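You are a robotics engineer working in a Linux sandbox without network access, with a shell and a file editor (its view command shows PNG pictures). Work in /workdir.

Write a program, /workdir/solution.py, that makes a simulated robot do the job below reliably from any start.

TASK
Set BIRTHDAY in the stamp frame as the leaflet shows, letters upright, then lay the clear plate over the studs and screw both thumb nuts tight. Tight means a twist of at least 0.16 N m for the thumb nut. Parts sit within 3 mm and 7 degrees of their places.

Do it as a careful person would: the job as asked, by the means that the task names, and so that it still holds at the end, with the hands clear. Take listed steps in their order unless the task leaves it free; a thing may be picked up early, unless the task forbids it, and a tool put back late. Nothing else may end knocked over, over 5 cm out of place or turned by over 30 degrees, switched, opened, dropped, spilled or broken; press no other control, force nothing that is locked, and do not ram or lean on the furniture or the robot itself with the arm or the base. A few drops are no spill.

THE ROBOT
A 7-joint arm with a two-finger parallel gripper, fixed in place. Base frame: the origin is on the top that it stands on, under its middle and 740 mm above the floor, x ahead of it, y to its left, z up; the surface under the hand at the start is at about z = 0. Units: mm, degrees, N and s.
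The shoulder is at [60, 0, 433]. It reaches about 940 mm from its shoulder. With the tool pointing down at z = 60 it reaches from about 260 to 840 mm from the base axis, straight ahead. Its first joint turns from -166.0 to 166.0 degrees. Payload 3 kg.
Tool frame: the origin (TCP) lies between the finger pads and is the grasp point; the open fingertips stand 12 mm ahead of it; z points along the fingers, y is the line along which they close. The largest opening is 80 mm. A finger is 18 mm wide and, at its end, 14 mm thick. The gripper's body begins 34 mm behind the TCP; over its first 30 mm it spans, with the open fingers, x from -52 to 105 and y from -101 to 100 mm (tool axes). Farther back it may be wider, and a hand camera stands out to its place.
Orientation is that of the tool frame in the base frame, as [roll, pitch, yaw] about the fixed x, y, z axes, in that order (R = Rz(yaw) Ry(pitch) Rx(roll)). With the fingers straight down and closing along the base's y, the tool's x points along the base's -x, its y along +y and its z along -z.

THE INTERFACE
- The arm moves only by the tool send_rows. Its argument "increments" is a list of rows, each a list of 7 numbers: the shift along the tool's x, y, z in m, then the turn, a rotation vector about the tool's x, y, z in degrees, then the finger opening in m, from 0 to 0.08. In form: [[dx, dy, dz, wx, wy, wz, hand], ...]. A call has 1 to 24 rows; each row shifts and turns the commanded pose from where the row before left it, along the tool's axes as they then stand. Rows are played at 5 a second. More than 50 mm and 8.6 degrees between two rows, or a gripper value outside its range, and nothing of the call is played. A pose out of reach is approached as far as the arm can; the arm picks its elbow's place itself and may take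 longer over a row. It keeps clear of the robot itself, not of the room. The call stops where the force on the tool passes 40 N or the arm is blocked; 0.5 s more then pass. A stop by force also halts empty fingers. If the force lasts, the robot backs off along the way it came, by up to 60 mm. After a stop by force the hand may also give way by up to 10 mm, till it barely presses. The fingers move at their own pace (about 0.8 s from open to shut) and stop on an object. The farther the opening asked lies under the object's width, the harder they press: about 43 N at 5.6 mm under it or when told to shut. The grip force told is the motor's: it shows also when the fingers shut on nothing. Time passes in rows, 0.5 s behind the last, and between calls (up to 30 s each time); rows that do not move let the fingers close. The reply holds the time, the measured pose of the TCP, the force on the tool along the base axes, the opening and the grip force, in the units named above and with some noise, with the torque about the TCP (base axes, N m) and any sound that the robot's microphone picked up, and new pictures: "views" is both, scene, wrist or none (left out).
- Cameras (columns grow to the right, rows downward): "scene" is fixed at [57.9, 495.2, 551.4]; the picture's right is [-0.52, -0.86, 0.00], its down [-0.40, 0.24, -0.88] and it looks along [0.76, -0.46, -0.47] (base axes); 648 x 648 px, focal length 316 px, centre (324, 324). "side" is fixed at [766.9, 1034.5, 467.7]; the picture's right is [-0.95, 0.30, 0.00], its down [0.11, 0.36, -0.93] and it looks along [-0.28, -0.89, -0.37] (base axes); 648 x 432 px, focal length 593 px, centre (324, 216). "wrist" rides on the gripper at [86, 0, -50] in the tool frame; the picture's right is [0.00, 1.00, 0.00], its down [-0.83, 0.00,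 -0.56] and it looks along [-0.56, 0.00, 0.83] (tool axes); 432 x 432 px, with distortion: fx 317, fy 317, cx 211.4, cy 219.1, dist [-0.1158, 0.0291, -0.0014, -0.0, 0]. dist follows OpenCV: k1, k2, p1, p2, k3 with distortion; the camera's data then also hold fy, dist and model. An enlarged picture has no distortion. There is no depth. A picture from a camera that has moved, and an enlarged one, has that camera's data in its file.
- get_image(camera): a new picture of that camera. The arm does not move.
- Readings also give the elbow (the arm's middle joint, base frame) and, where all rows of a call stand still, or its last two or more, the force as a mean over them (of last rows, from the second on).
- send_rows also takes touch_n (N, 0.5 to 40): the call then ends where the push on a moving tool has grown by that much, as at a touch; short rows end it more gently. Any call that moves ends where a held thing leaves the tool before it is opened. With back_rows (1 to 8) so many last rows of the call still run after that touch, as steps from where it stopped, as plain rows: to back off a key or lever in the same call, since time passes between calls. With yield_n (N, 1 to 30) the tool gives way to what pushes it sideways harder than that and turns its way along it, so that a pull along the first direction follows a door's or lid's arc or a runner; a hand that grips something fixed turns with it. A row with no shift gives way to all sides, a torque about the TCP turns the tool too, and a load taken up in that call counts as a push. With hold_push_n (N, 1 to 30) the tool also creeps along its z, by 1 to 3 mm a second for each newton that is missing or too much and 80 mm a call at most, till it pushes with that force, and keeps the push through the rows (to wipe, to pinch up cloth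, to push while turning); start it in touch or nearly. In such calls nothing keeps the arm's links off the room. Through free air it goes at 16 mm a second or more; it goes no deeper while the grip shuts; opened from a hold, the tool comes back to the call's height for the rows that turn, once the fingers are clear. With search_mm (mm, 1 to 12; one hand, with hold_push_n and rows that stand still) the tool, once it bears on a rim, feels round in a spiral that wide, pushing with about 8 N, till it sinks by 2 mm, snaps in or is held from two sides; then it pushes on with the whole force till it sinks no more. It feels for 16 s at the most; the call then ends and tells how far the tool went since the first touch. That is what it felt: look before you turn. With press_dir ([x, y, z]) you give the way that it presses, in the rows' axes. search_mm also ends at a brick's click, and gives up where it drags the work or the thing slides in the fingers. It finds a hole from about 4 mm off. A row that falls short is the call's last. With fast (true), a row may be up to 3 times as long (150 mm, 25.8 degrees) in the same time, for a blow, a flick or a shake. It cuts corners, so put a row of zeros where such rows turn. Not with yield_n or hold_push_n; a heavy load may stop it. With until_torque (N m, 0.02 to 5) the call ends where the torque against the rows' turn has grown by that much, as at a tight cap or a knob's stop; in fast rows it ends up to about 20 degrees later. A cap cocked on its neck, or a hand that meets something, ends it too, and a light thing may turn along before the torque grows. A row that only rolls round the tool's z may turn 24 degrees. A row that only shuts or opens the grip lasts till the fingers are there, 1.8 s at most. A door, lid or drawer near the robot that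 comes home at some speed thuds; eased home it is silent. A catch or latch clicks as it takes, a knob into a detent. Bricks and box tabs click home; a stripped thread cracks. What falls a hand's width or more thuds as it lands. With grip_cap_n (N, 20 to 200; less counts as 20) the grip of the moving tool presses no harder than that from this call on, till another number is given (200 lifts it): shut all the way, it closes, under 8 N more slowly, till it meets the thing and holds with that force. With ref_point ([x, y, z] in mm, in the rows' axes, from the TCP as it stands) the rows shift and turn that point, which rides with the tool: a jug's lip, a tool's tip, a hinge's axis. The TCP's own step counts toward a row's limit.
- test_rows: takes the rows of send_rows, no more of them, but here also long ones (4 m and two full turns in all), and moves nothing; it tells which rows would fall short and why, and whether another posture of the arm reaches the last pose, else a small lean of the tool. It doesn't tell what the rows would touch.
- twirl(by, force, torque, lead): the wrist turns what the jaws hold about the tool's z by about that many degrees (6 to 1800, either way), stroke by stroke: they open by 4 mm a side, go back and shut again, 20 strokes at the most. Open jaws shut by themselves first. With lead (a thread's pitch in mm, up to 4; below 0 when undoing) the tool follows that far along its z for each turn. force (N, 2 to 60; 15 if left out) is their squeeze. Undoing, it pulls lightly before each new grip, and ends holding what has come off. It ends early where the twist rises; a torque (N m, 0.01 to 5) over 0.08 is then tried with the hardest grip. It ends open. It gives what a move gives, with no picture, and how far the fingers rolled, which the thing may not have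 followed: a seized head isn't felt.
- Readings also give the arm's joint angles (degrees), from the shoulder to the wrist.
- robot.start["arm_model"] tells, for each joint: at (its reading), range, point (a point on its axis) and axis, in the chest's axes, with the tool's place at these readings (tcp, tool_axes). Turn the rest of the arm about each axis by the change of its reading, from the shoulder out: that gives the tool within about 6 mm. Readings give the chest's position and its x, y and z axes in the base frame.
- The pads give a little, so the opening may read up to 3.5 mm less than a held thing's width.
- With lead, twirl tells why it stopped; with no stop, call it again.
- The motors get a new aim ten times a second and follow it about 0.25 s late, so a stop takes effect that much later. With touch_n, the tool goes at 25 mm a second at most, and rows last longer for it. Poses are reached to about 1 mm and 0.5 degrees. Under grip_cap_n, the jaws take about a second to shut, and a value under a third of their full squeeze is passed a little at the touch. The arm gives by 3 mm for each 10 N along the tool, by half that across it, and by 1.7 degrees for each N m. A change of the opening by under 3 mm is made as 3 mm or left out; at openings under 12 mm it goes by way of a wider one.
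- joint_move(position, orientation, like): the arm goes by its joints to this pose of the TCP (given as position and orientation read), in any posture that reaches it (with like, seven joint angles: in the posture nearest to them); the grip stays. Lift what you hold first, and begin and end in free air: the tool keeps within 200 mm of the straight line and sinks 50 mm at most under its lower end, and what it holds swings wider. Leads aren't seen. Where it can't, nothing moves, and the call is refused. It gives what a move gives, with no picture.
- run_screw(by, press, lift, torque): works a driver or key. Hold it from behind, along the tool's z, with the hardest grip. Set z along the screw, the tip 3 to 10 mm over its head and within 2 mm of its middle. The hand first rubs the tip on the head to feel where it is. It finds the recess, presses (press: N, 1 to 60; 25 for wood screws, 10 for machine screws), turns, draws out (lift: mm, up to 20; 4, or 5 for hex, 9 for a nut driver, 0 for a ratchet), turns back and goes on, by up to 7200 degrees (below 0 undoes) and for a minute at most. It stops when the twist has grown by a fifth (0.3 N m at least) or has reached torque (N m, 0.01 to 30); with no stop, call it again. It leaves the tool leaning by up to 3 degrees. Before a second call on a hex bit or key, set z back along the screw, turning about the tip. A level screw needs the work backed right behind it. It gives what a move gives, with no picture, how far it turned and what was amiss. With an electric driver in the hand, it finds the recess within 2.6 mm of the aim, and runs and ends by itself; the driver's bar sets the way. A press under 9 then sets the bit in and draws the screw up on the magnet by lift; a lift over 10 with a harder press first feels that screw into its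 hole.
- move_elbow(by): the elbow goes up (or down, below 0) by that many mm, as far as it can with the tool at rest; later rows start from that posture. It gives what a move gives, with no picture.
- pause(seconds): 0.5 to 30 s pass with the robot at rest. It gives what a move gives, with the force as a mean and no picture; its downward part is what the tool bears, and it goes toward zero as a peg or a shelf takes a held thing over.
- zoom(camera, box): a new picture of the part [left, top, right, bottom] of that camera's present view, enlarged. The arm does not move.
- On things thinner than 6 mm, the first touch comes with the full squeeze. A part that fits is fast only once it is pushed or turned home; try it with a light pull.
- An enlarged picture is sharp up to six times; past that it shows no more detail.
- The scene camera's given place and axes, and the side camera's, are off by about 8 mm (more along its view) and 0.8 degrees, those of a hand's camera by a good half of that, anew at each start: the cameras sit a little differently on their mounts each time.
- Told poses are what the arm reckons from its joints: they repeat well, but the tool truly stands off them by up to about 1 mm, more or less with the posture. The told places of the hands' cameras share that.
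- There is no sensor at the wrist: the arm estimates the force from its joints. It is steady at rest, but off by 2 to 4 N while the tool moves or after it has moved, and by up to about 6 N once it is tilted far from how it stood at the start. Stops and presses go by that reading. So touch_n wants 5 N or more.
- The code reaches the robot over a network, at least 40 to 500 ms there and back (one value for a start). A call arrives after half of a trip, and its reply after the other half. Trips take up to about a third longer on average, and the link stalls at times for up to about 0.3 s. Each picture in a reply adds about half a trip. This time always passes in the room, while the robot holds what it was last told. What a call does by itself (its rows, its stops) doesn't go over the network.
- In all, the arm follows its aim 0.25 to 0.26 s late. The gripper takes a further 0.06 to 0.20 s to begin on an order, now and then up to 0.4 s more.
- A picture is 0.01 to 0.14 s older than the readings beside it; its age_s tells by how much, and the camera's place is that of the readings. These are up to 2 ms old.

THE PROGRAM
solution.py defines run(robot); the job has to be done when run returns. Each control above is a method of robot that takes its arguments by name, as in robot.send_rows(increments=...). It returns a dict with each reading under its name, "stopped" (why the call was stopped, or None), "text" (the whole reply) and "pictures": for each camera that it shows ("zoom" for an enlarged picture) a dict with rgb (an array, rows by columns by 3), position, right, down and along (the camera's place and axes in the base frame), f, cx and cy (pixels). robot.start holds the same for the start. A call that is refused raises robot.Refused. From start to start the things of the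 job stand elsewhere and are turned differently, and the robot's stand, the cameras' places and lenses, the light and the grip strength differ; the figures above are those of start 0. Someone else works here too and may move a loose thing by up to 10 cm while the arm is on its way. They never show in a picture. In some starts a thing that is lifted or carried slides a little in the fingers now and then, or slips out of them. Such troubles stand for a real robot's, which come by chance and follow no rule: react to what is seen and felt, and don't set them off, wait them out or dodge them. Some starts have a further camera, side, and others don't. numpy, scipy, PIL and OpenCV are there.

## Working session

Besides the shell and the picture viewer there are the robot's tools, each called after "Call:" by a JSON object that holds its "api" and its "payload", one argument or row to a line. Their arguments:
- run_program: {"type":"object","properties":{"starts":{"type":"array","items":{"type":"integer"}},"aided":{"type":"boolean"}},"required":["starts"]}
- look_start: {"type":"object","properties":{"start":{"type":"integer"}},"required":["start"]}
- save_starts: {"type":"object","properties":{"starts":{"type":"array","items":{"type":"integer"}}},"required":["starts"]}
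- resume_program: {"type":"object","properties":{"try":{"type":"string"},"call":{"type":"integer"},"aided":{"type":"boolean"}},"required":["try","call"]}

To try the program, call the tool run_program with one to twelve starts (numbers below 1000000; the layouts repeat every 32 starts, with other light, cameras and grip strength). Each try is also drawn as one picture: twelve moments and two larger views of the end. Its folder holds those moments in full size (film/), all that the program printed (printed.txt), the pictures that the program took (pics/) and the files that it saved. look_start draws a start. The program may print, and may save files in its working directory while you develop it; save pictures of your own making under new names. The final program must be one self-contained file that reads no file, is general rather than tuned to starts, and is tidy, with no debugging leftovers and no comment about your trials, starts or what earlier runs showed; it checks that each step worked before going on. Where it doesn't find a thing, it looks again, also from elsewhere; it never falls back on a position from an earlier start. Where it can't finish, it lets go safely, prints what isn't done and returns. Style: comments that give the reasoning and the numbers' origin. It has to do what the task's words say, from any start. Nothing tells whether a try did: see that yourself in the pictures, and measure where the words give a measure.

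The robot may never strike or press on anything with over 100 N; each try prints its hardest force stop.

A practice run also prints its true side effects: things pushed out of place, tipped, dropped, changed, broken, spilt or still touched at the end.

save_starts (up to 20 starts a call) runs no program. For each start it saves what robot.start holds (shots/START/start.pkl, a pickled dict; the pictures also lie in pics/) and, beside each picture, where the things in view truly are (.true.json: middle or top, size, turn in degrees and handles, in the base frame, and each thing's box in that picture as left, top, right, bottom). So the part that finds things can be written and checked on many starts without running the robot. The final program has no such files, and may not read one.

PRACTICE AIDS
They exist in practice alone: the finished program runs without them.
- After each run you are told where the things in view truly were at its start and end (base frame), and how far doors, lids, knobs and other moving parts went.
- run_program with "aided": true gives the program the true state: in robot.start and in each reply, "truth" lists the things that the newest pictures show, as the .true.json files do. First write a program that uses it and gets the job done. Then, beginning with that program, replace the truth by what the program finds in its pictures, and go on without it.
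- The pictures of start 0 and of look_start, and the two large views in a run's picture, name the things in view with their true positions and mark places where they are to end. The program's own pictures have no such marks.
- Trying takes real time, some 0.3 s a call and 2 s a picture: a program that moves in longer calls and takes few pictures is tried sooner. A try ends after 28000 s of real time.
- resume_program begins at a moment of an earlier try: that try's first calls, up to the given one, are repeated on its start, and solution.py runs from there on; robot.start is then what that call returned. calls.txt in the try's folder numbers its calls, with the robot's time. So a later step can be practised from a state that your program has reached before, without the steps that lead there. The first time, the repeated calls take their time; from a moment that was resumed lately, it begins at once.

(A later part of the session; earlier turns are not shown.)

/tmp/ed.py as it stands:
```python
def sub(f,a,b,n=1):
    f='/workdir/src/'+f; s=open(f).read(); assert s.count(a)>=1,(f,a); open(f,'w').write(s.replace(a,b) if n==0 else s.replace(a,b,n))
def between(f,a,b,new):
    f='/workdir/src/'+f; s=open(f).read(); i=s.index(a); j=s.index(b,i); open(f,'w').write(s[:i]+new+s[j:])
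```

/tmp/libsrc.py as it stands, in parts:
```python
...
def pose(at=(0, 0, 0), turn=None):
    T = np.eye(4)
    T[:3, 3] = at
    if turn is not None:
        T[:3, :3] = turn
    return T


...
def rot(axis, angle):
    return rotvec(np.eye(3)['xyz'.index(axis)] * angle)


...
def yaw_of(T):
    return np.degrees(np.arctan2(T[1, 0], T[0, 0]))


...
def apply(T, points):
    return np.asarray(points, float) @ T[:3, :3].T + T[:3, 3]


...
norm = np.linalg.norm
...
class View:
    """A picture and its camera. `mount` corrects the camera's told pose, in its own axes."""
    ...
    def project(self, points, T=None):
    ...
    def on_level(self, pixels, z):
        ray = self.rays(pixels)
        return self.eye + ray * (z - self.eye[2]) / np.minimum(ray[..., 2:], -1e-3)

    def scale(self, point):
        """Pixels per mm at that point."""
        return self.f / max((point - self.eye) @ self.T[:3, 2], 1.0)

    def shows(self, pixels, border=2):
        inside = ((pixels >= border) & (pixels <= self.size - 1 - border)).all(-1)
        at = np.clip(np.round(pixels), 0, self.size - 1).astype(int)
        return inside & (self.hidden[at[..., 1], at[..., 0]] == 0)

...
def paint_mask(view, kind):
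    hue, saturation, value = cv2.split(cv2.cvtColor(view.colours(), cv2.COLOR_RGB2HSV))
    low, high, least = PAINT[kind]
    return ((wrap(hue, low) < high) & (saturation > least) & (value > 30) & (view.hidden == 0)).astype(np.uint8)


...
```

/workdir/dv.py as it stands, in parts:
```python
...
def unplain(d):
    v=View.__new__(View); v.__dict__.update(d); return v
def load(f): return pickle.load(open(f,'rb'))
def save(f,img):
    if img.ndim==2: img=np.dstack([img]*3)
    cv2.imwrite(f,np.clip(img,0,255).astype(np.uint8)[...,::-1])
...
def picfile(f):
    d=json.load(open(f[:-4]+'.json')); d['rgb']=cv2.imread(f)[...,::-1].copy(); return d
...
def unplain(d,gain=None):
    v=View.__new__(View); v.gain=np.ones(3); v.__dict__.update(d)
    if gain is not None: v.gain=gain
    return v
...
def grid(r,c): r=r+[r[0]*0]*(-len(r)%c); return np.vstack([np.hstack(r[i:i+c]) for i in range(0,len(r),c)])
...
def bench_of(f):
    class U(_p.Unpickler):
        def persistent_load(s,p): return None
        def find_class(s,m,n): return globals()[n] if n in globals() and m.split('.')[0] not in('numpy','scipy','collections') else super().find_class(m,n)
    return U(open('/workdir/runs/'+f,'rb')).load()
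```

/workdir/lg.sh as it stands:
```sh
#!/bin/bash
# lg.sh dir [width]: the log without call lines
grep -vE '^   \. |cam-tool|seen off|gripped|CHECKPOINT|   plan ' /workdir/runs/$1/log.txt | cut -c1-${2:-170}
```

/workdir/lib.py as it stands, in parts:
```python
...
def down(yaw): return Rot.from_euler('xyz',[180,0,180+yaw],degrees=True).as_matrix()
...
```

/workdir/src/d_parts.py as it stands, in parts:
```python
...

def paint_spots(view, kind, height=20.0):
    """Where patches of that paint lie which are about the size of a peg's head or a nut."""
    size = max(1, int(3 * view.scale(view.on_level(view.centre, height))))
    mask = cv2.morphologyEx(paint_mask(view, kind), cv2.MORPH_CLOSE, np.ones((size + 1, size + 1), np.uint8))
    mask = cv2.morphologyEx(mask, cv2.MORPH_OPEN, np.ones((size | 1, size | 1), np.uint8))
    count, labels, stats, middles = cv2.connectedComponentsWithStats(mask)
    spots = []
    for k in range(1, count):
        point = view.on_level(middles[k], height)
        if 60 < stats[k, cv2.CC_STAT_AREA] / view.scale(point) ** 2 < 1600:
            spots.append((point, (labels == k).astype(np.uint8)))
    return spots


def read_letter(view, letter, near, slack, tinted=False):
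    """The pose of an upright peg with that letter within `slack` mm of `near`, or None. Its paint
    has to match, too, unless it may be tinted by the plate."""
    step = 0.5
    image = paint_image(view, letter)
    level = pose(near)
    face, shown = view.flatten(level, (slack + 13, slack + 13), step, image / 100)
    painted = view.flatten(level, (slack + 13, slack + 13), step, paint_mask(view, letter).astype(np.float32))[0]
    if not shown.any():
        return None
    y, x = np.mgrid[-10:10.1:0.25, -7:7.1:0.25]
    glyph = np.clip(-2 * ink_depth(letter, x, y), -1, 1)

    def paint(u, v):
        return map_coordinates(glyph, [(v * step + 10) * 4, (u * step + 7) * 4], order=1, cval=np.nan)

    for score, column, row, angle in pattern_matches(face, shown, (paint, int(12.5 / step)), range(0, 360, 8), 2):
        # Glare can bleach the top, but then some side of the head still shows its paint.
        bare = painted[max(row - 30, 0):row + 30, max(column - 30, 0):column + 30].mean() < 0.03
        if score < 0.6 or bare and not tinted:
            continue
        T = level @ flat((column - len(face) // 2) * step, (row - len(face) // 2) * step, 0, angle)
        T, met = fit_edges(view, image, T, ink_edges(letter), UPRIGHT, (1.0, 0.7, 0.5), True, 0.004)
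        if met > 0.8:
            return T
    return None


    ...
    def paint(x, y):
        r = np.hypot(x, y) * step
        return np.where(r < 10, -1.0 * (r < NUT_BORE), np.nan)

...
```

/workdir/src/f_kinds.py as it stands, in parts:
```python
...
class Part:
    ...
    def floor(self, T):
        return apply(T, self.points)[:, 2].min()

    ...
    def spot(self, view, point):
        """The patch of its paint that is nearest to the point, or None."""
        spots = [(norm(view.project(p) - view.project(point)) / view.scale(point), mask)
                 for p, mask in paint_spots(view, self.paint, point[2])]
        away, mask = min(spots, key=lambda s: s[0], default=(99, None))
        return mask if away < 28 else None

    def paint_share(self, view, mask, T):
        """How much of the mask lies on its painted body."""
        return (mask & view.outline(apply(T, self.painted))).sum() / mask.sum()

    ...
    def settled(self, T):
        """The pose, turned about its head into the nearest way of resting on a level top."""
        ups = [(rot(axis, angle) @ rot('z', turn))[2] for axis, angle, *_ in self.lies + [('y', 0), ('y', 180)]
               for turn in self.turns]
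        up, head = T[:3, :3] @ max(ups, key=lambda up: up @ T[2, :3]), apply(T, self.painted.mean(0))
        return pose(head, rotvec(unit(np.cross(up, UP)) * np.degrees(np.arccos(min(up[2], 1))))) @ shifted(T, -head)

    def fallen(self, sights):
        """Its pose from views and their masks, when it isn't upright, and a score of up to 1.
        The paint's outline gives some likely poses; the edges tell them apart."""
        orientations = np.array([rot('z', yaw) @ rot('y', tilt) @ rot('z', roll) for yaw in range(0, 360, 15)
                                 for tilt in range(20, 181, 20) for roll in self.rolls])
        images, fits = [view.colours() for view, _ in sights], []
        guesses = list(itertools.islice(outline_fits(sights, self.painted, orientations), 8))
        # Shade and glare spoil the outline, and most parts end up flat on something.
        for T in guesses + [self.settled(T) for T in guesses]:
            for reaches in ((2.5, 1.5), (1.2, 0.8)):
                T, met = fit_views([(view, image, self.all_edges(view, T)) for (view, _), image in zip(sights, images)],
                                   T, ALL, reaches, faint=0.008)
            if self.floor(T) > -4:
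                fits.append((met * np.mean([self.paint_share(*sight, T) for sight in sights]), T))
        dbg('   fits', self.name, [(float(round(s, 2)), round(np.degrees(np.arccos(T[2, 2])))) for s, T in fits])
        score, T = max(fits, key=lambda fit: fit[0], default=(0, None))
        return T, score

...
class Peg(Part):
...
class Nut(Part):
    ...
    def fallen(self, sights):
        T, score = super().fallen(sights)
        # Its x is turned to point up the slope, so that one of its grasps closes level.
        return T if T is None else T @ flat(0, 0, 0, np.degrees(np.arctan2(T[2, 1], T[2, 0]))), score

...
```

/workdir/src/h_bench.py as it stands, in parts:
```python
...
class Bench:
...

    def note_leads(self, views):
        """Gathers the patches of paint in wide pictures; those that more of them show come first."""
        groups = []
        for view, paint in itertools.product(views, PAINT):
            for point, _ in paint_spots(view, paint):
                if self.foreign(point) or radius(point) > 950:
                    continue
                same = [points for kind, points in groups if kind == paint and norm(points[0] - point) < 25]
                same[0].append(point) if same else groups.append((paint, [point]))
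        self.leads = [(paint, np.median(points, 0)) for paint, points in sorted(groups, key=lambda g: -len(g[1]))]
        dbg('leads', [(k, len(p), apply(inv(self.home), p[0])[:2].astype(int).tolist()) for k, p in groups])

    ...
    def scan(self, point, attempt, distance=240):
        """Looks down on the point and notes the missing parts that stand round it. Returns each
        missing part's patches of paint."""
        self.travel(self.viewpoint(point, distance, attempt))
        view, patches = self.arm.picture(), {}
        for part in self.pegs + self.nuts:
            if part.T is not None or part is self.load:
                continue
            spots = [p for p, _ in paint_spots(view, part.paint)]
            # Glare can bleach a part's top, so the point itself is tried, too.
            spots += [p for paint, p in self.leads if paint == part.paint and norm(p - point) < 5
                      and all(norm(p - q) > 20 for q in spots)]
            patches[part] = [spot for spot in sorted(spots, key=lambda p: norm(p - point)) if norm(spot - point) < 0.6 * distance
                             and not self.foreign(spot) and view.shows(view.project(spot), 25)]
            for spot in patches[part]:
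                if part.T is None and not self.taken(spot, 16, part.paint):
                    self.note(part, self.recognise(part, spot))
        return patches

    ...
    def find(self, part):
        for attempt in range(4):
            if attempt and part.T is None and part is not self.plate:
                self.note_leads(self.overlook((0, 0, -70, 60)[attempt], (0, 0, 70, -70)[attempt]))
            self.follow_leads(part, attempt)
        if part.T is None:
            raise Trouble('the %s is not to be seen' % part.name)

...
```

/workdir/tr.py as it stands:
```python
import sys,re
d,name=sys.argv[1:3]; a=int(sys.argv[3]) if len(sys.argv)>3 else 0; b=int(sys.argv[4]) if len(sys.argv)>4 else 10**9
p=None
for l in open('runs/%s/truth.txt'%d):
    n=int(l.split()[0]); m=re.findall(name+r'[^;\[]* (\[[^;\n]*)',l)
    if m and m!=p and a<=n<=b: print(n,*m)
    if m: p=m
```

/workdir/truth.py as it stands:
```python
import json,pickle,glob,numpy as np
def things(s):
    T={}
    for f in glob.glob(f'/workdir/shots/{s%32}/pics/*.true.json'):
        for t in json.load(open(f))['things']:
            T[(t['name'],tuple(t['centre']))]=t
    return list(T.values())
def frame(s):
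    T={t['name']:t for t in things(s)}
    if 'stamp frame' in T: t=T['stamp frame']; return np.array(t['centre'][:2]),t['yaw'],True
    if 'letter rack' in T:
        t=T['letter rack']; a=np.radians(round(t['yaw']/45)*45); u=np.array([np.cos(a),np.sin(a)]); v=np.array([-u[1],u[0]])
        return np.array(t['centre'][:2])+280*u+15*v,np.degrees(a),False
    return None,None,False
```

```bash
cd /workdir; cat > /tmp/f2.py <<'E'
from dv import *
import re,sys,dv
dv.dbg=lambda *a:None
COL=dict(zip('BIRTHDAY','red orange yellow green teal blue purple pink'.split()))
def tr(d,n,name):
    best=None
    for l in open(d+'/truth.txt'):
        k=int(l.split()[0])
        if k>n: break
        m=re.findall(name+r'[^;\[]* \[([^\]]*)\] (\S+) ([^;\s]+)',l)
        if m and k>n-12: best=[(np.array(eval(a)),float(b),float(c)) for a,b,c in m]
    return best
fs=sorted(glob.glob('runs/036_*/fallen*.pkl'))
fs=fs[int(sys.argv[1])::2]
for f in fs:
    name,views,point,fits=load(f); views=[unplain(v) for v in views]
    part=Nut('n','nut') if 'nut' in name else Peg(name[-1])
    t=tr(f.rsplit('/',1)[0],int(f.split('fallen')[1][:-4]),'thumb nut' if 'nut' in name else COL[name[-1]])
    if not t: continue
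    t=min(t,key=lambda t:norm(t[0]-point))
    if norm((t[0]-point)[:2])>30: continue
    sights=[(v,m) for v in views for m in [part.spot(v,point)] if m is not None]
    if len(sights)<2: print(f[5:],name,'few',t[2]); continue
    t0=_time.time() if 0 else 0
    T,s=part.fallen(sights); O,so=fits[0]
    def d(T): return 'None' if T is None else 'tilt %3d roll %3d off %.1f'%(np.degrees(np.arccos(T[2,2])),np.degrees(np.arctan2(T[2,1],T[2,0]))%180,norm(apply(T,(0,0,-7 if 'nut' in name else -16.5))-t[0]))
    print(f[5:],name,'true',t[2],'z',t[0][2],'| old %.2f'%so,d(O),'| new %.2f'%s,d(T),flush=True)
E
(PYTHONPATH=/workdir:$PYTHONPATH OMP_NUM_THREADS=1 timeout 560 python /tmp/f2.py 0 > /tmp/f2a.txt 2>&1 &  PYTHONPATH=/workdir:$PYTHONPATH OMP_NUM_THREADS=1 timeout 560 python /tmp/f2.py 1 > /tmp/f2b.txt 2>&1; wait); cat /tmp/f2a.txt /tmp/f2b.txt | sort | cut -c5- | sed 's/fallen//; s/.pkl//; s/start//' | head -120
```

```text
0/134 peg H true 84.0 z 8.0 | old 0.87 tilt  83 roll 179 off 0.1 | new 0.87 tilt  83 roll 179 off 0.1
0/160 peg H true 84.0 z 8.0 | old 0.88 tilt  84 roll 179 off 0.8 | new 0.89 tilt  84 roll 179 off 0.8
0/193 peg H true 84.0 z 8.0 | old 0.74 tilt  84 roll 179 off 0.7 | new 0.75 tilt  84 roll 179 off 0.7
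0/249 peg H true 80.0 z 10.0 | old 0.84 tilt  83 roll  90 off 1.2 | new 0.84 tilt  83 roll  90 off 1.2
0/352 peg H few 180.0
0/449 peg H few 180.0
0/496 peg H few 180.0
0/565 peg H few 180.0
0/661 peg H few 180.0
0/758 peg H few 180.0
0/858 peg H few 180.0
0/956 peg H few 180.0
1/1009 first nut true 0.0 z 31.0 | old 0.99 tilt   0 roll   0 off 0.9 | new 0.99 tilt   0 roll   0 off 0.9
1/1030 first nut true 0.0 z 31.0 | old 1.00 tilt   0 roll 179 off 0.8 | new 1.00 tilt   0 roll 179 off 0.8
1/1069 first nut true 0.0 z 31.0 | old 1.00 tilt   0 roll 180 off 1.0 | new 1.00 tilt   0 roll 180 off 1.0
1/1110 first nut true 0.0 z 31.0 | old 0.99 tilt   0 roll   0 off 1.2 | new 0.99 tilt   0 roll   0 off 1.2
1/1154 first nut true 0.0 z 31.0 | old 1.00 tilt   0 roll   0 off 1.1 | new 1.00 tilt   0 roll   0 off 1.1
1/117 peg A true 84.0 z 8.0 | old 0.88 tilt  84 roll   0 off 0.8 | new 0.88 tilt  84 roll   0 off 0.8
1/1176 first nut true 0.0 z 31.0 | old 0.99 tilt   0 roll 180 off 1.2 | new 0.99 tilt   0 roll   0 off 1.2
1/1215 first nut true 0.0 z 31.0 | old 0.99 tilt   0 roll   0 off 0.9 | new 1.00 tilt   0 roll 180 off 0.9
1/1256 first nut true 0.0 z 31.0 | old 0.99 tilt   0 roll 180 off 0.9 | new 0.99 tilt   0 roll 180 off 0.9
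1/1297 first nut true 0.0 z 31.0 | old 0.99 tilt   0 roll 179 off 0.8 | new 0.99 tilt   0 roll   0 off 0.8
1/1318 first nut true 0.0 z 31.0 | old 0.97 tilt   0 roll 180 off 1.2 | new 0.97 tilt   0 roll 180 off 1.2
1/1357 first nut true 0.0 z 31.0 | old 1.00 tilt   0 roll 180 off 0.9 | new 1.00 tilt   0 roll   0 off 1.0
1/1398 first nut true 0.0 z 31.0 | old 1.00 tilt   0 roll 180 off 1.0 | new 1.00 tilt   0 roll 180 off 1.0
1/1438 first nut true 0.0 z 31.0 | old 0.99 tilt   0 roll 180 off 1.2 | new 0.99 tilt   0 roll   0 off 1.2
1/145 peg A true 84.0 z 8.0 | old 0.73 tilt  83 roll 153 off 1.6 | new 0.78 tilt  83 roll   0 off 0.5
1/1461 first nut true 0.0 z 31.0 | old 0.99 tilt   0 roll 180 off 1.1 | new 0.99 tilt   0 roll 180 off 1.1
1/1499 first nut true 0.0 z 31.0 | old 0.99 tilt   0 roll   0 off 0.9 | new 0.99 tilt   0 roll   0 off 0.9
1/1540 first nut true 0.0 z 31.0 | old 0.99 tilt   0 roll   0 off 0.9 | new 0.99 tilt   0 roll   0 off 0.9
1/1581 first nut true 0.0 z 31.0 | old 0.98 tilt   0 roll   0 off 0.8 | new 0.99 tilt   0 roll 180 off 0.8
1/1602 first nut true 0.0 z 31.0 | old 0.99 tilt   0 roll   0 off 0.8 | new 0.99 tilt   0 roll   0 off 0.8
1/1641 first nut true 0.0 z 31.0 | old 0.99 tilt   0 roll 180 off 0.9 | new 0.99 tilt   0 roll 180 off 0.9
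1/1682 first nut true 0.0 z 31.0 | old 0.98 tilt   0 roll 180 off 0.8 | new 0.99 tilt   0 roll 179 off 0.8
1/1724 first nut true 0.0 z 31.0 | old 0.99 tilt   0 roll 180 off 1.0 | new 0.99 tilt   0 roll 180 off 1.0
1/173 peg A true 84.0 z 8.0 | old 0.70 tilt  82 roll 155 off 1.3 | new 0.81 tilt  83 roll   0 off 0.2
1/201 peg A true 84.0 z 8.0 | old 0.73 tilt  82 roll 152 off 1.8 | new 0.81 tilt  83 roll   0 off 0.1
1/229 peg A true 84.0 z 8.0 | old 0.70 tilt  83 roll  55 off 3.8 | new 0.80 tilt  83 roll   1 off 0.5
1/258 peg A true 84.0 z 8.0 | old 0.69 tilt  85 roll  98 off 2.7 | new 0.83 tilt  83 roll   0 off 0.8
1/284 peg A true 84.0 z 8.0 | old 0.71 tilt  82 roll  21 off 1.5 | new 0.81 tilt  83 roll   1 off 0.7
1/313 peg A true 84.0 z 8.0 | old 0.70 tilt  81 roll  26 off 2.3 | new 0.85 tilt  83 roll   0 off 0.4
1/341 peg A true 84.0 z 8.0 | old 0.68 tilt  81 roll  26 off 2.2 | new 0.81 tilt  83 roll   0 off 0.5
1/370 peg A true 84.0 z 8.0 | old 0.71 tilt  81 roll  27 off 2.2 | new 0.82 tilt  83 roll   0 off 0.6
1/401 peg A true 84.0 z 8.0 | old 0.67 tilt  82 roll 112 off 1.0 | new 0.79 tilt  83 roll   0 off 0.4
1/429 peg A true 84.0 z 8.0 | old 0.70 tilt  82 roll  26 off 2.1 | new 0.79 tilt  83 roll   0 off 0.4
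1/457 peg A true 84.0 z 8.0 | old 0.78 tilt  84 roll   1 off 0.3 | new 0.78 tilt  84 roll   1 off 0.3
1/512 peg A true 0.0 z 41.0 | old 0.76 tilt  14 roll  86 off 3.2 | new 0.90 tilt   0 roll  74 off 0.5
1/585 first nut true 0.0 z 31.0 | old 0.99 tilt   0 roll 180 off 0.8 | new 0.99 tilt   0 roll   0 off 0.8
1/641 first nut true 0.0 z 31.0 | old 0.99 tilt   0 roll 180 off 0.7 | new 0.99 tilt   0 roll   0 off 0.7
1/681 first nut true 0.0 z 31.0 | old 0.99 tilt   0 roll 180 off 1.1 | new 0.99 tilt   0 roll 180 off 1.1
1/725 first nut true 0.0 z 31.0 | old 0.99 tilt   0 roll 180 off 0.9 | new 0.99 tilt   0 roll 180 off 0.9
1/746 first nut true 0.0 z 31.0 | old 1.00 tilt   0 roll 180 off 0.8 | new 1.00 tilt   0 roll   0 off 0.8
1/785 first nut true 0.0 z 31.0 | old 0.99 tilt   0 roll   0 off 0.7 | new 0.99 tilt   0 roll   0 off 0.7
1/826 first nut true 0.0 z 31.0 | old 0.99 tilt   0 roll 180 off 1.0 | new 0.99 tilt   0 roll 180 off 1.0
1/868 first nut true 0.0 z 31.0 | old 1.00 tilt   0 roll 180 off 0.6 | new 1.00 tilt   0 roll 180 off 0.6
1/889 first nut true 0.0 z 31.0 | old 0.99 tilt   0 roll 180 off 0.7 | new 0.99 tilt   0 roll 180 off 0.7
1/927 first nut true 0.0 z 31.0 | old 1.00 tilt   0 roll   0 off 1.0 | new 1.00 tilt   0 roll   0 off 1.0
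1/968 first nut true 0.0 z 31.0 | old 1.00 tilt   0 roll 180 off 1.1 | new 1.00 tilt   0 roll 179 off 1.1
11/123 peg T true 84.0 z 8.0 | old 0.71 tilt  77 roll  55 off 3.9 | new 0.71 tilt  77 roll  55 off 3.9
11/151 peg T true 84.0 z 8.0 | old 0.87 tilt  79 roll   0 off 0.7 | new 0.89 tilt  79 roll   0 off 0.7
11/205 peg T true 80.0 z 10.0 | old 0.77 tilt  81 roll  90 off 1.1 | new 0.77 tilt  81 roll  90 off 1.1
11/236 peg T true 80.0 z 10.0 | old 0.75 tilt  83 roll  89 off 1.9 | new 0.75 tilt  83 roll  89 off 1.9
11/95 second nut true 41.0 z 10.0 | old 0.95 tilt  40 roll 180 off 0.9 | new 0.95 tilt  40 roll 180 off 0.9
12/1032 first nut true 180.0 z 7.0 | old 0.65 tilt   0 roll   0 off 4.0 | new 0.66 tilt   1 roll 180 off 4.1
12/1072 first nut true 180.0 z 7.0 | old 0.87 tilt 179 roll 180 off 1.7 | new 0.88 tilt 179 roll 180 off 1.7
12/1105 first nut true 90.0 z 11.0 | old 0.94 tilt  91 roll   0 off 1.3 | new 0.94 tilt  91 roll   0 off 1.3
12/146 peg T true 81.0 z 11.0 | old 0.71 tilt  79 roll  18 off 1.4 | new 0.71 tilt  79 roll  18 off 1.4
12/172 peg T true 84.0 z 8.0 | old 0.77 tilt  84 roll 178 off 0.7 | new 0.77 tilt  84 roll 178 off 0.7
12/205 peg T true 84.0 z 8.0 | old 0.88 tilt  82 roll   1 off 1.3 | new 0.88 tilt  82 roll   1 off 1.3
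12/275 first nut true 180.0 z 7.0 | old 0.81 tilt 179 roll 180 off 0.5 | new 0.81 tilt 179 roll 180 off 0.5
12/330 first nut true 180.0 z 7.0 | old 0.74 tilt 179 roll 180 off 0.7 | new 0.74 tilt 179 roll 180 off 0.7
12/406 first nut true 180.0 z 7.0 | old 0.63 tilt   1 roll   0 off 4.1 | new 0.63 tilt   1 roll   0 off 4.1
12/444 first nut true 180.0 z 7.0 | old 0.00 None | new 0.00 None
12/462 first nut true 180.0 z 7.0 | old 0.00 None | new 0.63 tilt   0 roll   0 off 4.1
12/499 first nut true 180.0 z 7.0 | old 0.62 tilt   0 roll   0 off 3.9 | new 0.64 tilt   0 roll   0 off 3.9
12/534 first nut true 180.0 z 7.0 | old 0.00 None | new 0.00 None
12/575 first nut true 180.0 z 7.0 | old 0.60 tilt   3 roll   0 off 3.1 | new 0.63 tilt   4 roll 180 off 3.7
12/613 first nut true 180.0 z 7.0 | old 0.00 None | new 0.00 None
12/631 first nut true 180.0 z 7.0 | old 0.00 None | new 0.00 None
12/668 first nut true 180.0 z 7.0 | old 0.62 tilt   0 roll   0 off 4.0 | new 0.62 tilt   0 roll   0 off 4.0
12/703 first nut true 180.0 z 7.0 | old 0.63 tilt   1 roll 180 off 4.1 | new 0.63 tilt   1 roll 180 off 4.1
12/744 first nut true 180.0 z 7.0 | old 0.00 None | new 0.00 None
12/782 first nut true 180.0 z 7.0 | old 0.57 tilt   1 roll 180 off 4.1 | new 0.57 tilt   1 roll 180 off 4.1
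12/798 first nut true 180.0 z 7.0 | old 0.62 tilt   2 roll 180 off 4.0 | new 0.62 tilt   2 roll 180 off 4.0
12/835 first nut true 180.0 z 7.0 | old 0.61 tilt   0 roll 179 off 4.1 | new 0.61 tilt   0 roll 179 off 4.1
12/867 first nut true 180.0 z 7.0 | old 0.00 None | new 0.00 None
12/912 first nut true 180.0 z 7.0 | old 0.00 None | new 0.58 tilt   1 roll   0 off 4.1
12/948 first nut true 180.0 z 7.0 | old 0.00 None | new 0.00 None
12/964 first nut true 180.0 z 7.0 | old 0.00 None | new 0.39 tilt  86 roll 179 off 3.2
12/999 first nut true 180.0 z 7.0 | old 0.66 tilt   2 roll   0 off 3.8 | new 0.66 tilt   2 roll   0 off 3.8
16/105 peg R true 80.0 z 10.0 | old 0.88 tilt  81 roll  90 off 1.3 | new 0.88 tilt  81 roll  90 off 1.3
16/201 first nut true 180.0 z 7.0 | old 0.74 tilt 179 roll   0 off 1.5 | new 0.75 tilt 179 roll 180 off 1.5
16/234 first nut true 90.0 z 11.0 | old 0.83 tilt  90 roll   0 off 1.2 | new 0.83 tilt  90 roll   0 off 1.2
21/128 peg R true 84.0 z 8.0 | old 0.82 tilt  86 roll   0 off 0.3 | new 0.82 tilt  86 roll   0 off 0.3
21/154 peg R true 84.0 z 8.0 | old 0.83 tilt  81 roll 179 off 1.0 | new 0.84 tilt  82 roll 179 off 1.0
21/98 peg B true 81.0 z 10.0 | old 0.85 tilt  81 roll  16 off 1.4 | new 0.88 tilt  80 roll  16 off 1.4
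25/128 peg D true 80.0 z 10.0 | old 0.83 tilt  83 roll  89 off 1.3 | new 0.83 tilt  83 roll  89 off 1.3
25/163 peg D true 80.0 z 10.0 | old 0.82 tilt  81 roll  90 off 1.2 | new 0.84 tilt  81 roll  90 off 1.2
25/192 peg D true 80.0 z 10.0 | old 0.85 tilt  80 roll  90 off 1.5 | new 0.86 tilt  80 roll  90 off 1.5
26/1045 peg D true 0.0 z 41.0 | old 0.93 tilt   0 roll  14 off 1.1 | new 0.94 tilt   0 roll  22 off 1.1
26/1073 peg D true 0.0 z 41.0 | old 0.88 tilt   1 roll  88 off 1.0 | new 0.95 tilt   0 roll 120 off 0.8
26/1097 peg D true 0.0 z 41.0 | old 0.90 tilt   0 roll 135 off 1.2 | new 0.90 tilt   0 roll 135 off 1.2
26/1118 peg D true 0.0 z 41.0 | old 0.90 tilt   0 roll  94 off 1.1 | new 0.90 tilt   0 roll  94 off 1.1
26/1145 peg D true 0.0 z 41.0 | old 0.80 tilt   4 roll  95 off 2.2 | new 0.95 tilt   0 roll  69 off 1.2
26/1194 peg D true 0.0 z 41.0 | old 0.95 tilt   0 roll 172 off 1.2 | new 0.95 tilt   0 roll 172 off 1.2
26/1222 peg D true 0.0 z 41.0 | old 0.93 tilt   0 roll  88 off 1.2 | new 0.93 tilt   0 roll  88 off 1.2
26/1250 peg D true 0.0 z 41.0 | old 0.92 tilt   0 roll 141 off 1.3 | new 0.94 tilt   0 roll 127 off 1.3
26/1294 peg D true 0.0 z 41.0 | old 0.91 tilt   0 roll  55 off 1.1 | new 0.92 tilt   0 roll  55 off 1.1
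26/1327 peg D true 0.0 z 41.0 | old 0.89 tilt   0 roll 117 off 1.2 | new 0.89 tilt   0 roll 117 off 1.2
26/1378 peg D true 0.0 z 41.0 | old 0.94 tilt   0 roll  72 off 1.1 | new 0.94 tilt   0 roll  72 off 1.1
26/138 peg D true 0.0 z 41.0 | old 0.90 tilt   0 roll 123 off 1.2 | new 0.90 tilt   0 roll 124 off 1.2
26/1406 peg D true 0.0 z 41.0 | old 0.95 tilt   0 roll 120 off 1.4 | new 0.95 tilt   0 roll 120 off 1.4
26/1430 peg D true 0.0 z 41.0 | old 0.90 tilt   1 roll 104 off 1.4 | new 0.90 tilt   1 roll 104 off 1.4
26/1451 peg D true 0.0 z 41.0 | old 0.91 tilt   0 roll 114 off 1.2 | new 0.91 tilt   0 roll 114 off 1.2
26/1478 peg D true 0.0 z 41.0 | old 0.81 tilt   4 roll  94 off 1.8 | new 0.93 tilt   0 roll  76 off 0.9
26/1527 peg D true 0.0 z 41.0 | old 0.97 tilt   0 roll 106 off 1.4 | new 0.97 tilt   0 roll 106 off 1.4
26/1555 peg D true 0.0 z 41.0 | old 0.93 tilt   0 roll 171 off 1.1 | new 0.93 tilt   0 roll 171 off 1.1
26/1584 peg D true 0.0 z 41.0 | old 0.94 tilt   0 roll 176 off 1.2 | new 0.94 tilt   0 roll 179 off 1.2
26/1623 peg D true 0.0 z 41.0 | old 0.84 tilt   4 roll  95 off 1.7 | new 0.90 tilt   0 roll  60 off 0.9
26/1655 peg D true 0.0 z 41.0 | old 0.87 tilt   0 roll 129 off 1.2 | new 0.87 tilt   0 roll 129 off 1.2
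```

```bash
cd /workdir; cat > /tmp/e3.py <<'E'
from ed import *
sub('f_kinds.py','''        for T in guesses + [self.settled(T) for T in guesses]:''','''        guesses += [self.settled(T) for T in guesses]
        # The head's outline is the same upside down.
        over = pose(self.bodies[0].mean(0) * 2, rot('x', 180))
        for T in guesses + [T @ over for T in guesses[8:11]]:''')
sub('f_kinds.py','self.floor(T) > -4','self.floor(T) > -3')
E
PYTHONPATH=/tmp:$PYTHONPATH python /tmp/e3.py; sed -i "s#^fs=sorted.*#fs=sorted(glob.glob('runs/036_start'+sys.argv[2]+'/fallen*.pkl'))#" /tmp/f2.py
(PYTHONPATH=/workdir:$PYTHONPATH OMP_NUM_THREADS=1 timeout 560 python /tmp/f2.py 0 '[13][12]' > /tmp/f2a.txt 2>&1 &  PYTHONPATH=/workdir:$PYTHONPATH OMP_NUM_THREADS=1 timeout 560 python /tmp/f2.py 1 '[13][12]' > /tmp/f2b.txt 2>&1; wait); cat /tmp/f2a.txt /tmp/f2b.txt | sort | cut -c5- | sed 's/fallen//; s/.pkl//; s/start//' | head -60
```

```text
11/123 peg T true 84.0 z 8.0 | old 0.71 tilt  77 roll  55 off 3.9 | new 0.71 tilt  77 roll  55 off 3.9
11/151 peg T true 84.0 z 8.0 | old 0.87 tilt  79 roll   0 off 0.7 | new 0.89 tilt  79 roll   0 off 0.7
11/205 peg T true 80.0 z 10.0 | old 0.77 tilt  81 roll  90 off 1.1 | new 0.77 tilt  81 roll  90 off 1.1
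11/236 peg T true 80.0 z 10.0 | old 0.75 tilt  83 roll  89 off 1.9 | new 0.75 tilt  83 roll  89 off 1.9
11/95 second nut true 41.0 z 10.0 | old 0.95 tilt  40 roll 180 off 0.9 | new 0.95 tilt  40 roll 180 off 0.9
12/1032 first nut true 180.0 z 7.0 | old 0.65 tilt   0 roll   0 off 4.0 | new 0.00 None
12/1072 first nut true 180.0 z 7.0 | old 0.87 tilt 179 roll 180 off 1.7 | new 0.88 tilt 179 roll   0 off 1.7
12/1105 first nut true 90.0 z 11.0 | old 0.94 tilt  91 roll   0 off 1.3 | new 0.94 tilt  91 roll   0 off 1.3
12/146 peg T true 81.0 z 11.0 | old 0.71 tilt  79 roll  18 off 1.4 | new 0.79 tilt  79 roll  18 off 1.4
12/172 peg T true 84.0 z 8.0 | old 0.77 tilt  84 roll 178 off 0.7 | new 0.77 tilt  84 roll 178 off 0.7
12/205 peg T true 84.0 z 8.0 | old 0.88 tilt  82 roll   1 off 1.3 | new 0.88 tilt  82 roll   1 off 1.3
12/275 first nut true 180.0 z 7.0 | old 0.81 tilt 179 roll 180 off 0.5 | new 0.82 tilt 179 roll   0 off 0.5
12/330 first nut true 180.0 z 7.0 | old 0.74 tilt 179 roll 180 off 0.7 | new 0.75 tilt 179 roll   0 off 0.7
12/406 first nut true 180.0 z 7.0 | old 0.63 tilt   1 roll   0 off 4.1 | new 0.68 tilt 179 roll   0 off 1.9
12/444 first nut true 180.0 z 7.0 | old 0.00 None | new 0.00 None
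12/462 first nut true 180.0 z 7.0 | old 0.00 None | new 0.00 None
12/499 first nut true 180.0 z 7.0 | old 0.62 tilt   0 roll   0 off 3.9 | new 0.77 tilt 179 roll 180 off 1.2
12/534 first nut true 180.0 z 7.0 | old 0.00 None | new 0.00 None
12/575 first nut true 180.0 z 7.0 | old 0.60 tilt   3 roll   0 off 3.1 | new 0.76 tilt 179 roll 180 off 1.6
12/613 first nut true 180.0 z 7.0 | old 0.00 None | new 0.00 None
12/631 first nut true 180.0 z 7.0 | old 0.00 None | new 0.00 None
12/668 first nut true 180.0 z 7.0 | old 0.62 tilt   0 roll   0 off 4.0 | new 0.74 tilt 179 roll   0 off 1.4
12/703 first nut true 180.0 z 7.0 | old 0.63 tilt   1 roll 180 off 4.1 | new 0.00 None
12/744 first nut true 180.0 z 7.0 | old 0.00 None | new 0.90 tilt 179 roll 180 off 1.7
12/782 first nut true 180.0 z 7.0 | old 0.57 tilt   1 roll 180 off 4.1 | new 0.00 None
12/798 first nut true 180.0 z 7.0 | old 0.62 tilt   2 roll 180 off 4.0 | new 0.00 None
12/835 first nut true 180.0 z 7.0 | old 0.61 tilt   0 roll 179 off 4.1 | new 0.76 tilt 179 roll 180 off 1.4
12/867 first nut true 180.0 z 7.0 | old 0.00 None | new 0.00 None
12/912 first nut true 180.0 z 7.0 | old 0.00 None | new 0.00 None
12/948 first nut true 180.0 z 7.0 | old 0.00 None | new 0.00 None
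12/964 first nut true 180.0 z 7.0 | old 0.00 None | new 0.00 None
12/999 first nut true 180.0 z 7.0 | old 0.66 tilt   2 roll   0 off 3.8 | new 0.73 tilt 179 roll 180 off 1.2
31/104 peg A true 84.0 z 8.0 | old 0.46 tilt 104 roll  91 off 6.9 | new 0.48 tilt  74 roll  86 off 2.4
31/159 peg A true 84.0 z 8.0 | old 0.61 tilt  79 roll 121 off 3.1 | new 0.61 tilt  79 roll 121 off 3.1
31/185 peg A true 84.0 z 8.0 | old 0.86 tilt  83 roll 179 off 0.4 | new 0.86 tilt  83 roll 179 off 0.4
```

```bash
cd /workdir; cat > /tmp/e4.py <<'E'
from ed import *
between('f_kinds.py','''        # Shade and glare spoil''','''            for reaches in''','''        # Shade and glare spoil the outline, but most parts end up flat on something. The head's
        # outline is the same upside down.
        settled, over = [self.settled(T) for T in guesses], pose(2 * self.bodies[0].mean(0), rot('x', 180))
        for T in guesses + settled + [T @ over for T in settled[:3]]:
''')
E
PYTHONPATH=/tmp:$PYTHONPATH python /tmp/e4.py; python tr.py 036_start0 teal 300 460; ./lg.sh 036_start0 170 | sed -n 30,75p; python - <<'E'
from dv import *
for n in (352,449,496,565):
    name,views,point,fits=load('runs/036_start0/fallen%d.pkl'%n); print(n,len(views),point)
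E
ls runs/036_start0/pics | sed -n 95,135p | tr '\n' ' '
```

```text
   held peg H across -0.37 y -0.23 ray -0.40 pivot -7.3 met 1.00 SLID
found peg H [352.76 370.39  13.5 ] 51 0
MOVE peg H final cost 0.0 width 22  tool in part [0. 0. 2.] lean 0 0 start 0.0 end 0.0 place 0.0 cpu 46
RECOVERED peg H 192
FORCED DROP peg H [526.9 262.9  84.4]
   fits peg H [(0.66, 98), (0.84, 84), (0.44, 104), (0.48, 75), (0.48, 106), (0.4, 78), (0.65, 98), (0.84, 84)]
found peg H [484.14 223.11  10.42] 177 84
MOVE peg H stage cost 0.5 width 16  tool in part [ 0.    7.88 -4.61] lean 3 0 start 0.1 end 0.0 place 0.0 cpu 54
TROUBLE the arm was stopped: stopped in row 14: the held thing left the tool; the commanded pose is now the measured one
leads [('B', 1, [264, -11]), ('R', 4, [-106, 184]), ('nut', 4, [-102, 179]), ('B', 3, [-396, 193]), ('I', 4, [-228, -153]), ('R', 3, [-179, -134]), ('T', 3, [-325, 176]),
leads [('I', 4, [-231, -153]), ('R', 4, [-179, -135]), ('nut', 3, [-174, -131]), ('D', 3, [-305, -179]), ('Y', 1, [-433, -101]), ('B', 1, [-395, 189]), ('T', 3, [-322, 17
leads [('B', 3, [-424, -104]), ('I', 6, [-229, -151]), ('R', 6, [-182, -133]), ('R', 2, [93, 157]), ('D', 4, [-304, -176]), ('Y', 5, [-439, -99]), ('nut', 6, [-180, -134]
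TROUBLE the peg H is not to be seen
leads [('B', 1, [264, -11]), ('R', 4, [-106, 183]), ('nut', 4, [-102, 179]), ('B', 3, [-396, 193]), ('B', 2, [-422, -98]), ('I', 4, [-228, -152]), ('R', 3, [-180, -134]),
leads [('I', 4, [-230, -153]), ('R', 4, [-179, -135]), ('nut', 4, [-175, -132]), ('D', 3, [-305, -179]), ('Y', 1, [-433, -101]), ('B', 1, [-395, 189]), ('T', 3, [-322, 17
leads [('B', 3, [-425, -104]), ('I', 6, [-230, -151]), ('R', 6, [-182, -133]), ('R', 2, [92, 157]), ('D', 4, [-305, -176]), ('Y', 5, [-440, -99]), ('nut', 6, [-181, -134]
TROUBLE the peg H is not to be seen
leads [('B', 1, [264, -11]), ('R', 4, [-105, 184]), ('nut', 4, [-102, 179]), ('B', 3, [-397, 193]), ('I', 4, [-228, -153]), ('R', 3, [-179, -134]), ('T', 3, [-325, 177]),
leads [('I', 4, [-230, -153]), ('R', 4, [-178, -134]), ('nut', 5, [-174, -131]), ('D', 3, [-305, -179]), ('Y', 1, [-432, -101]), ('B', 1, [-395, 189]), ('T', 3, [-321, 17
leads [('B', 3, [-425, -105]), ('I', 5, [-229, -151]), ('R', 6, [-182, -133]), ('R', 2, [92, 157]), ('D', 4, [-304, -176]), ('Y', 5, [-439, -99]), ('nut', 6, [-180, -134]
TROUBLE the peg H is not to be seen
leads [('B', 1, [264, -11]), ('R', 4, [-105, 183]), ('nut', 4, [-102, 179]), ('B', 3, [-397, 193]), ('I', 4, [-228, -152]), ('R', 3, [-180, -134]), ('T', 3, [-325, 177]),
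leads [('I', 4, [-230, -153]), ('R', 4, [-179, -135]), ('nut', 4, [-175, -132]), ('D', 3, [-305, -179]), ('Y', 1, [-433, -101]), ('B', 1, [-395, 189]), ('T', 3, [-322, 17
leads [('B', 3, [-425, -104]), ('I', 5, [-230, -151]), ('R', 6, [-182, -133]), ('R', 2, [92, 157]), ('D', 4, [-305, -176]), ('Y', 5, [-440, -98]), ('nut', 6, [-180, -134]
TROUBLE the peg H is not to be seen
leads [('B', 1, [264, -11]), ('R', 4, [-105, 183]), ('nut', 4, [-102, 178]), ('B', 3, [-397, 193]), ('I', 4, [-228, -153]), ('R', 3, [-180, -134]), ('T', 3, [-325, 176]),
leads [('I', 4, [-230, -153]), ('R', 4, [-178, -134]), ('nut', 3, [-174, -132]), ('D', 3, [-304, -179]), ('Y', 1, [-433, -101]), ('B', 1, [-396, 189]), ('T', 3, [-321, 17
leads [('B', 3, [-425, -104]), ('I', 5, [-230, -151]), ('R', 6, [-182, -133]), ('R', 2, [93, 157]), ('D', 4, [-305, -177]), ('Y', 5, [-439, -99]), ('nut', 6, [-180, -134]
TROUBLE the peg H is not to be seen
leads [('B', 1, [264, -11]), ('R', 4, [-106, 184]), ('nut', 4, [-102, 179]), ('B', 3, [-397, 193]), ('I', 4, [-228, -153]), ('R', 3, [-180, -134]), ('T', 3, [-325, 176]),
leads [('I', 4, [-230, -153]), ('R', 4, [-179, -134]), ('nut', 3, [-174, -132]), ('D', 3, [-305, -179]), ('Y', 1, [-433, -101]), ('B', 1, [-395, 189]), ('T', 3, [-321, 17
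leads [('B', 3, [-425, -105]), ('I', 5, [-230, -151]), ('R', 6, [-182, -133]), ('R', 2, [92, 157]), ('D', 4, [-305, -176]), ('Y', 5, [-440, -99]), ('nut', 6, [-180, -134]
TROUBLE the peg H is not to be seen
leads [('B', 1, [264, -11]), ('R', 4, [-106, 184]), ('nut', 4, [-102, 179]), ('B', 3, [-396, 193]), ('B', 2, [-422, -100]), ('I', 4, [-228, -152]), ('R', 3, [-179, -134])
leads [('I', 4, [-230, -153]), ('R', 4, [-178, -134]), ('nut', 3, [-174, -132]), ('D', 3, [-304, -179]), ('Y', 1, [-433, -101]), ('B', 1, [-395, 189]), ('T', 3, [-322, 17
leads [('B', 3, [-425, -105]), ('I', 6, [-229, -151]), ('R', 6, [-183, -133]), ('R', 2, [93, 157]), ('D', 4, [-305, -177]), ('Y', 5, [-440, -98]), ('nut', 6, [-181, -134]
TROUBLE the peg H is not to be seen
FAILED peg H the peg H is not to be seen
MOVE first nut final cost 0.0 width 23  tool in part [0. 0. 1.] lean 0 0 start 0.0 end 0.0 place 0.0 cpu 79
FORCED DROP first nut [621.6 157.9  84.2]
found first nut [687.07 120.38  15.  ] 0 0
MOVE first nut final cost 1.2 width 23  tool in part [0. 0. 1.] lean 0 0 start 1.2 end 0.0 place 0.0 cpu 85
RECOVERED first nut 24
   held first nut across -0.25 y 0.09 ray -0.60 pivot -0.1 met 1.00 
MOVE plate stage cost 1.4 width 30  tool in part [-35.   0.   7.] lean 4 0 start 0.1 end 0.5 place 0.0 cpu 90
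   held plate across -0.37 y 0.03 ray 0.71 pivot 0.2 met 0.91 
352 1 [453.59 292.29  20.  ]
449 1 [453.49 291.81  20.  ]
496 0 [451.74 279.27  20.  ]
565 1 [453.52 292.25  20.  ]
1038_wrist.json 1038_wrist.png 103_zoom.json 103_zoom.png 1042_wrist.json 1042_wrist.png 1050_zoom.json 1050_zoom.png 1065_wrist.json 1065_wrist.png 1066_zoom.json 1066_zoom.png 1069_zoom.json 1069_zoom.png 1080_zoom.json 1080_zoom.png 1087_zoom.json 1087_zoom.png 108_zoom.json 108_zoom.png 1096_zoom.json 1096_zoom.png 1103_wrist.json 1103_wrist.png 1104_zoom.json 1104_zoom.png 1107_zoom.json 1107_zoom.png 1110_zoom.json 1110_zoom.png 1114_zoom.json 1114_zoom.png 1122_wrist.json 1122_wrist.png 1123_zoom.json 1123_zoom.png 1126_zoom.json 1126_zoom.png 1129_zoom.json 1129_zoom.png 112_zoom.json 
```

```bash
cd /workdir; grep -n "teal" runs/036_start0/truth.txt | tail -1 | grep -o "teal[^;]*"; python - <<'E'
from dv import *
b=bench_of('036_start0/ck89.pkl')
fs=sorted(glob.glob('runs/036_start0/pics/*.png'),key=lambda f:int(f.split('/')[-1].split('_')[0]))
ims=[]
for f in fs:
    n=int(f.split('/')[-1].split('_')[0])
    if 330<n<400 and ('wrist' in f or 'zoom' in f):
        v=View(picfile(f),b.arm.mount); v.gain=b.arm.gain
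        p=np.array([453.5,292,8]); px=v.project(p)
        if not v.shows(px,10): continue
        r=int(40*v.scale(p)); im=v.rgb.copy(); m=paint_mask(v,'H')
        M=np.float32([[120/r,0,120-px[0]*120/r],[0,120/r,120-px[1]*120/r]])
        a=cv2.warpAffine(im,M,(240,240)); mm=cv2.warpAffine(m*255,M,(240,240),flags=cv2.INTER_NEAREST)
        cv2.drawContours(a,cv2.findContours(mm,cv2.RETR_LIST,cv2.CHAIN_APPROX_NONE)[0],-1,(255,0,0),1)
        cv2.putText(a,f.split('/')[-1][:-4]+' %d'%(mm.sum()/255/9),(2,14),0,0.5,(255,255,255)); ims.append(a)
save('pics/f1.png',grid(ims[:20],5))
E
```

```text
teal letter peg [464.0, 283.0, 17.0] -125.0 180
```

View /workdir/pics/f1.png

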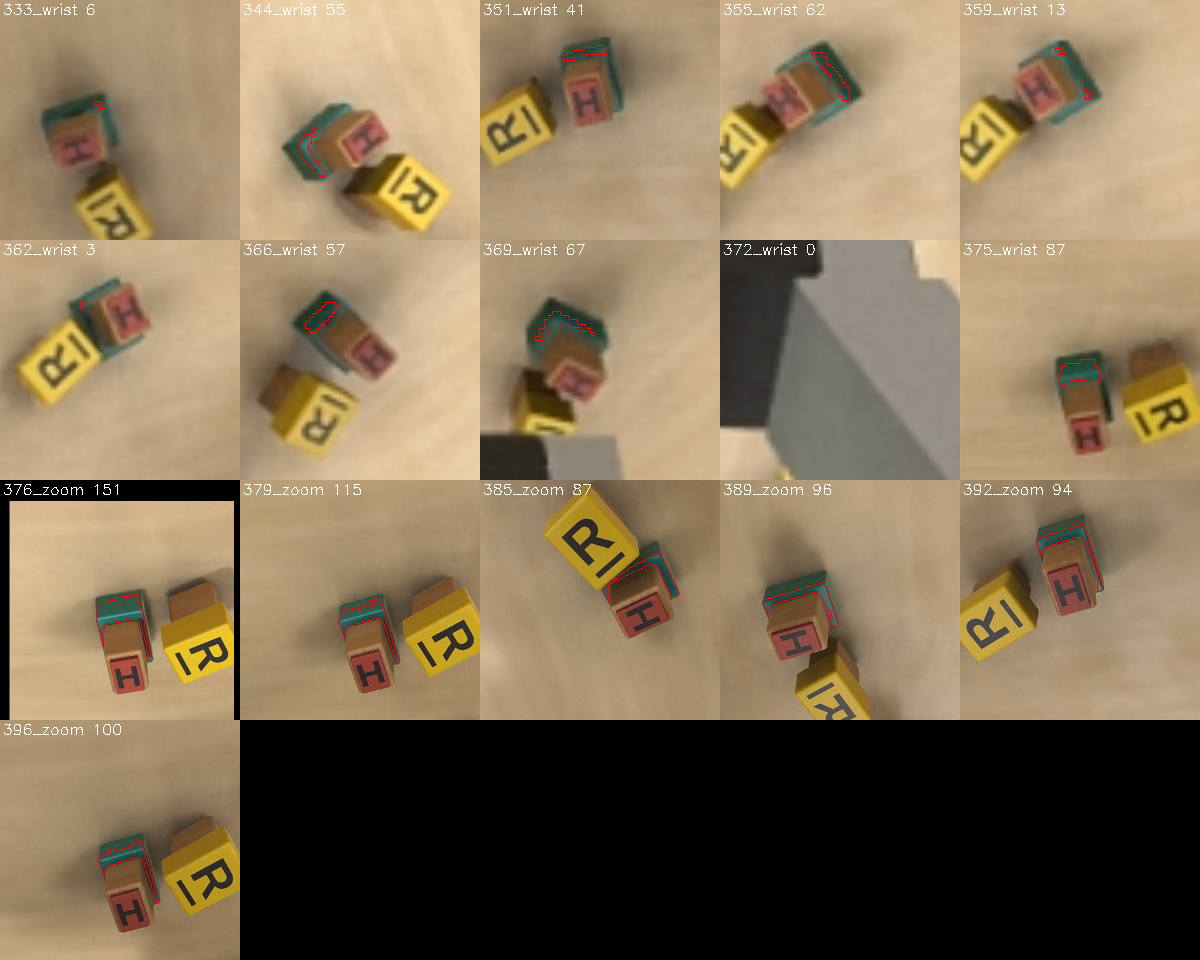

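```bash
cd /workdir; cat > /tmp/e5.py <<'E'
from ed import *
between('d_parts.py','def paint_spots(','def read_letter(','''def paint_spots(view, kind, height=20.0, faint=False):
    """Where patches of that paint lie which are about the size of a peg's head or a nut. With
    `faint` slivers count, too: a peg that stands on its head shows only a rim of its paint."""
    size = max(1, int(3 * view.scale(view.on_level(view.centre, height))))
    mask = cv2.morphologyEx(paint_mask(view, kind), cv2.MORPH_CLOSE, np.ones((size + 1, size + 1), np.uint8))
    size = (size // 3 if faint else size) | 1
    count, labels, stats, middles = cv2.connectedComponentsWithStats(
        cv2.morphologyEx(mask, cv2.MORPH_OPEN, np.ones((size, size), np.uint8)))
    spots = []
    for k in range(1, count):
        point = view.on_level(middles[k], height)
        if (30 if faint else 60) < stats[k, cv2.CC_STAT_AREA] / view.scale(point) ** 2 < 1600:
            spots.append((point, (labels == k).astype(np.uint8)))
    return spots


''')
between('f_kinds.py','''        spots = [(norm(view.project(p)''','    def paint_share','''        for faint in (False, True):
            spots = [(norm(view.project(p) - view.project(point)) / view.scale(point), mask)
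                     for p, mask in paint_spots(view, self.paint, point[2], faint)]
            away, mask = min(spots, key=lambda s: s[0], default=(99, None))
            if away < 28:
                return mask
        return None

''')
sub('h_bench.py','def note_leads(self, views):','def note_leads(self, views, faint=False):')
sub('h_bench.py','for point, _ in paint_spots(view, paint):','for point, _ in paint_spots(view, paint, faint=faint):')
sub('h_bench.py','spots = [p for p, _ in paint_spots(view, part.paint)]','spots = [p for p, _ in paint_spots(view, part.paint, faint=attempt > 1)]')
sub('h_bench.py','(0, 0, 70, -70)[attempt]))','(0, 0, 70, -70)[attempt]), attempt > 1)')
E
PYTHONPATH=/tmp:$PYTHONPATH python /tmp/e5.py; python - <<'E'
from dv import *
b=bench_of('036_start0/ck89.pkl')
def V(n):
    v=View(picfile(glob.glob('runs/036_start0/pics/%d_*.png'%n)[0]),b.arm.mount); v.gain=b.arm.gain; return v
p=np.array([453.5,292,20]); part=Peg('H')
for ns in ((379,385,389),(385,389,392),(389,392,396)):
    s=[(v,m) for v in map(V,ns) for m in [part.spot(v,p)] if m is not None]
    T,sc=part.fallen(s); print(len(s),sc,apply(T,(0,0,-16.5)),yaw_of(T))
for ns in ((333,344,351,355,359,362,366,369),):
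    for faint in (0,1):
        b.note_leads([V(n) for n in ns],faint)
E
```

```text
   fits peg H []Traceback (most recent call last):
  File "<stdin>", line 8, in <module>
  File "libsrc", line 82, in apply
TypeError: 'NoneType' object is not subscriptable
```

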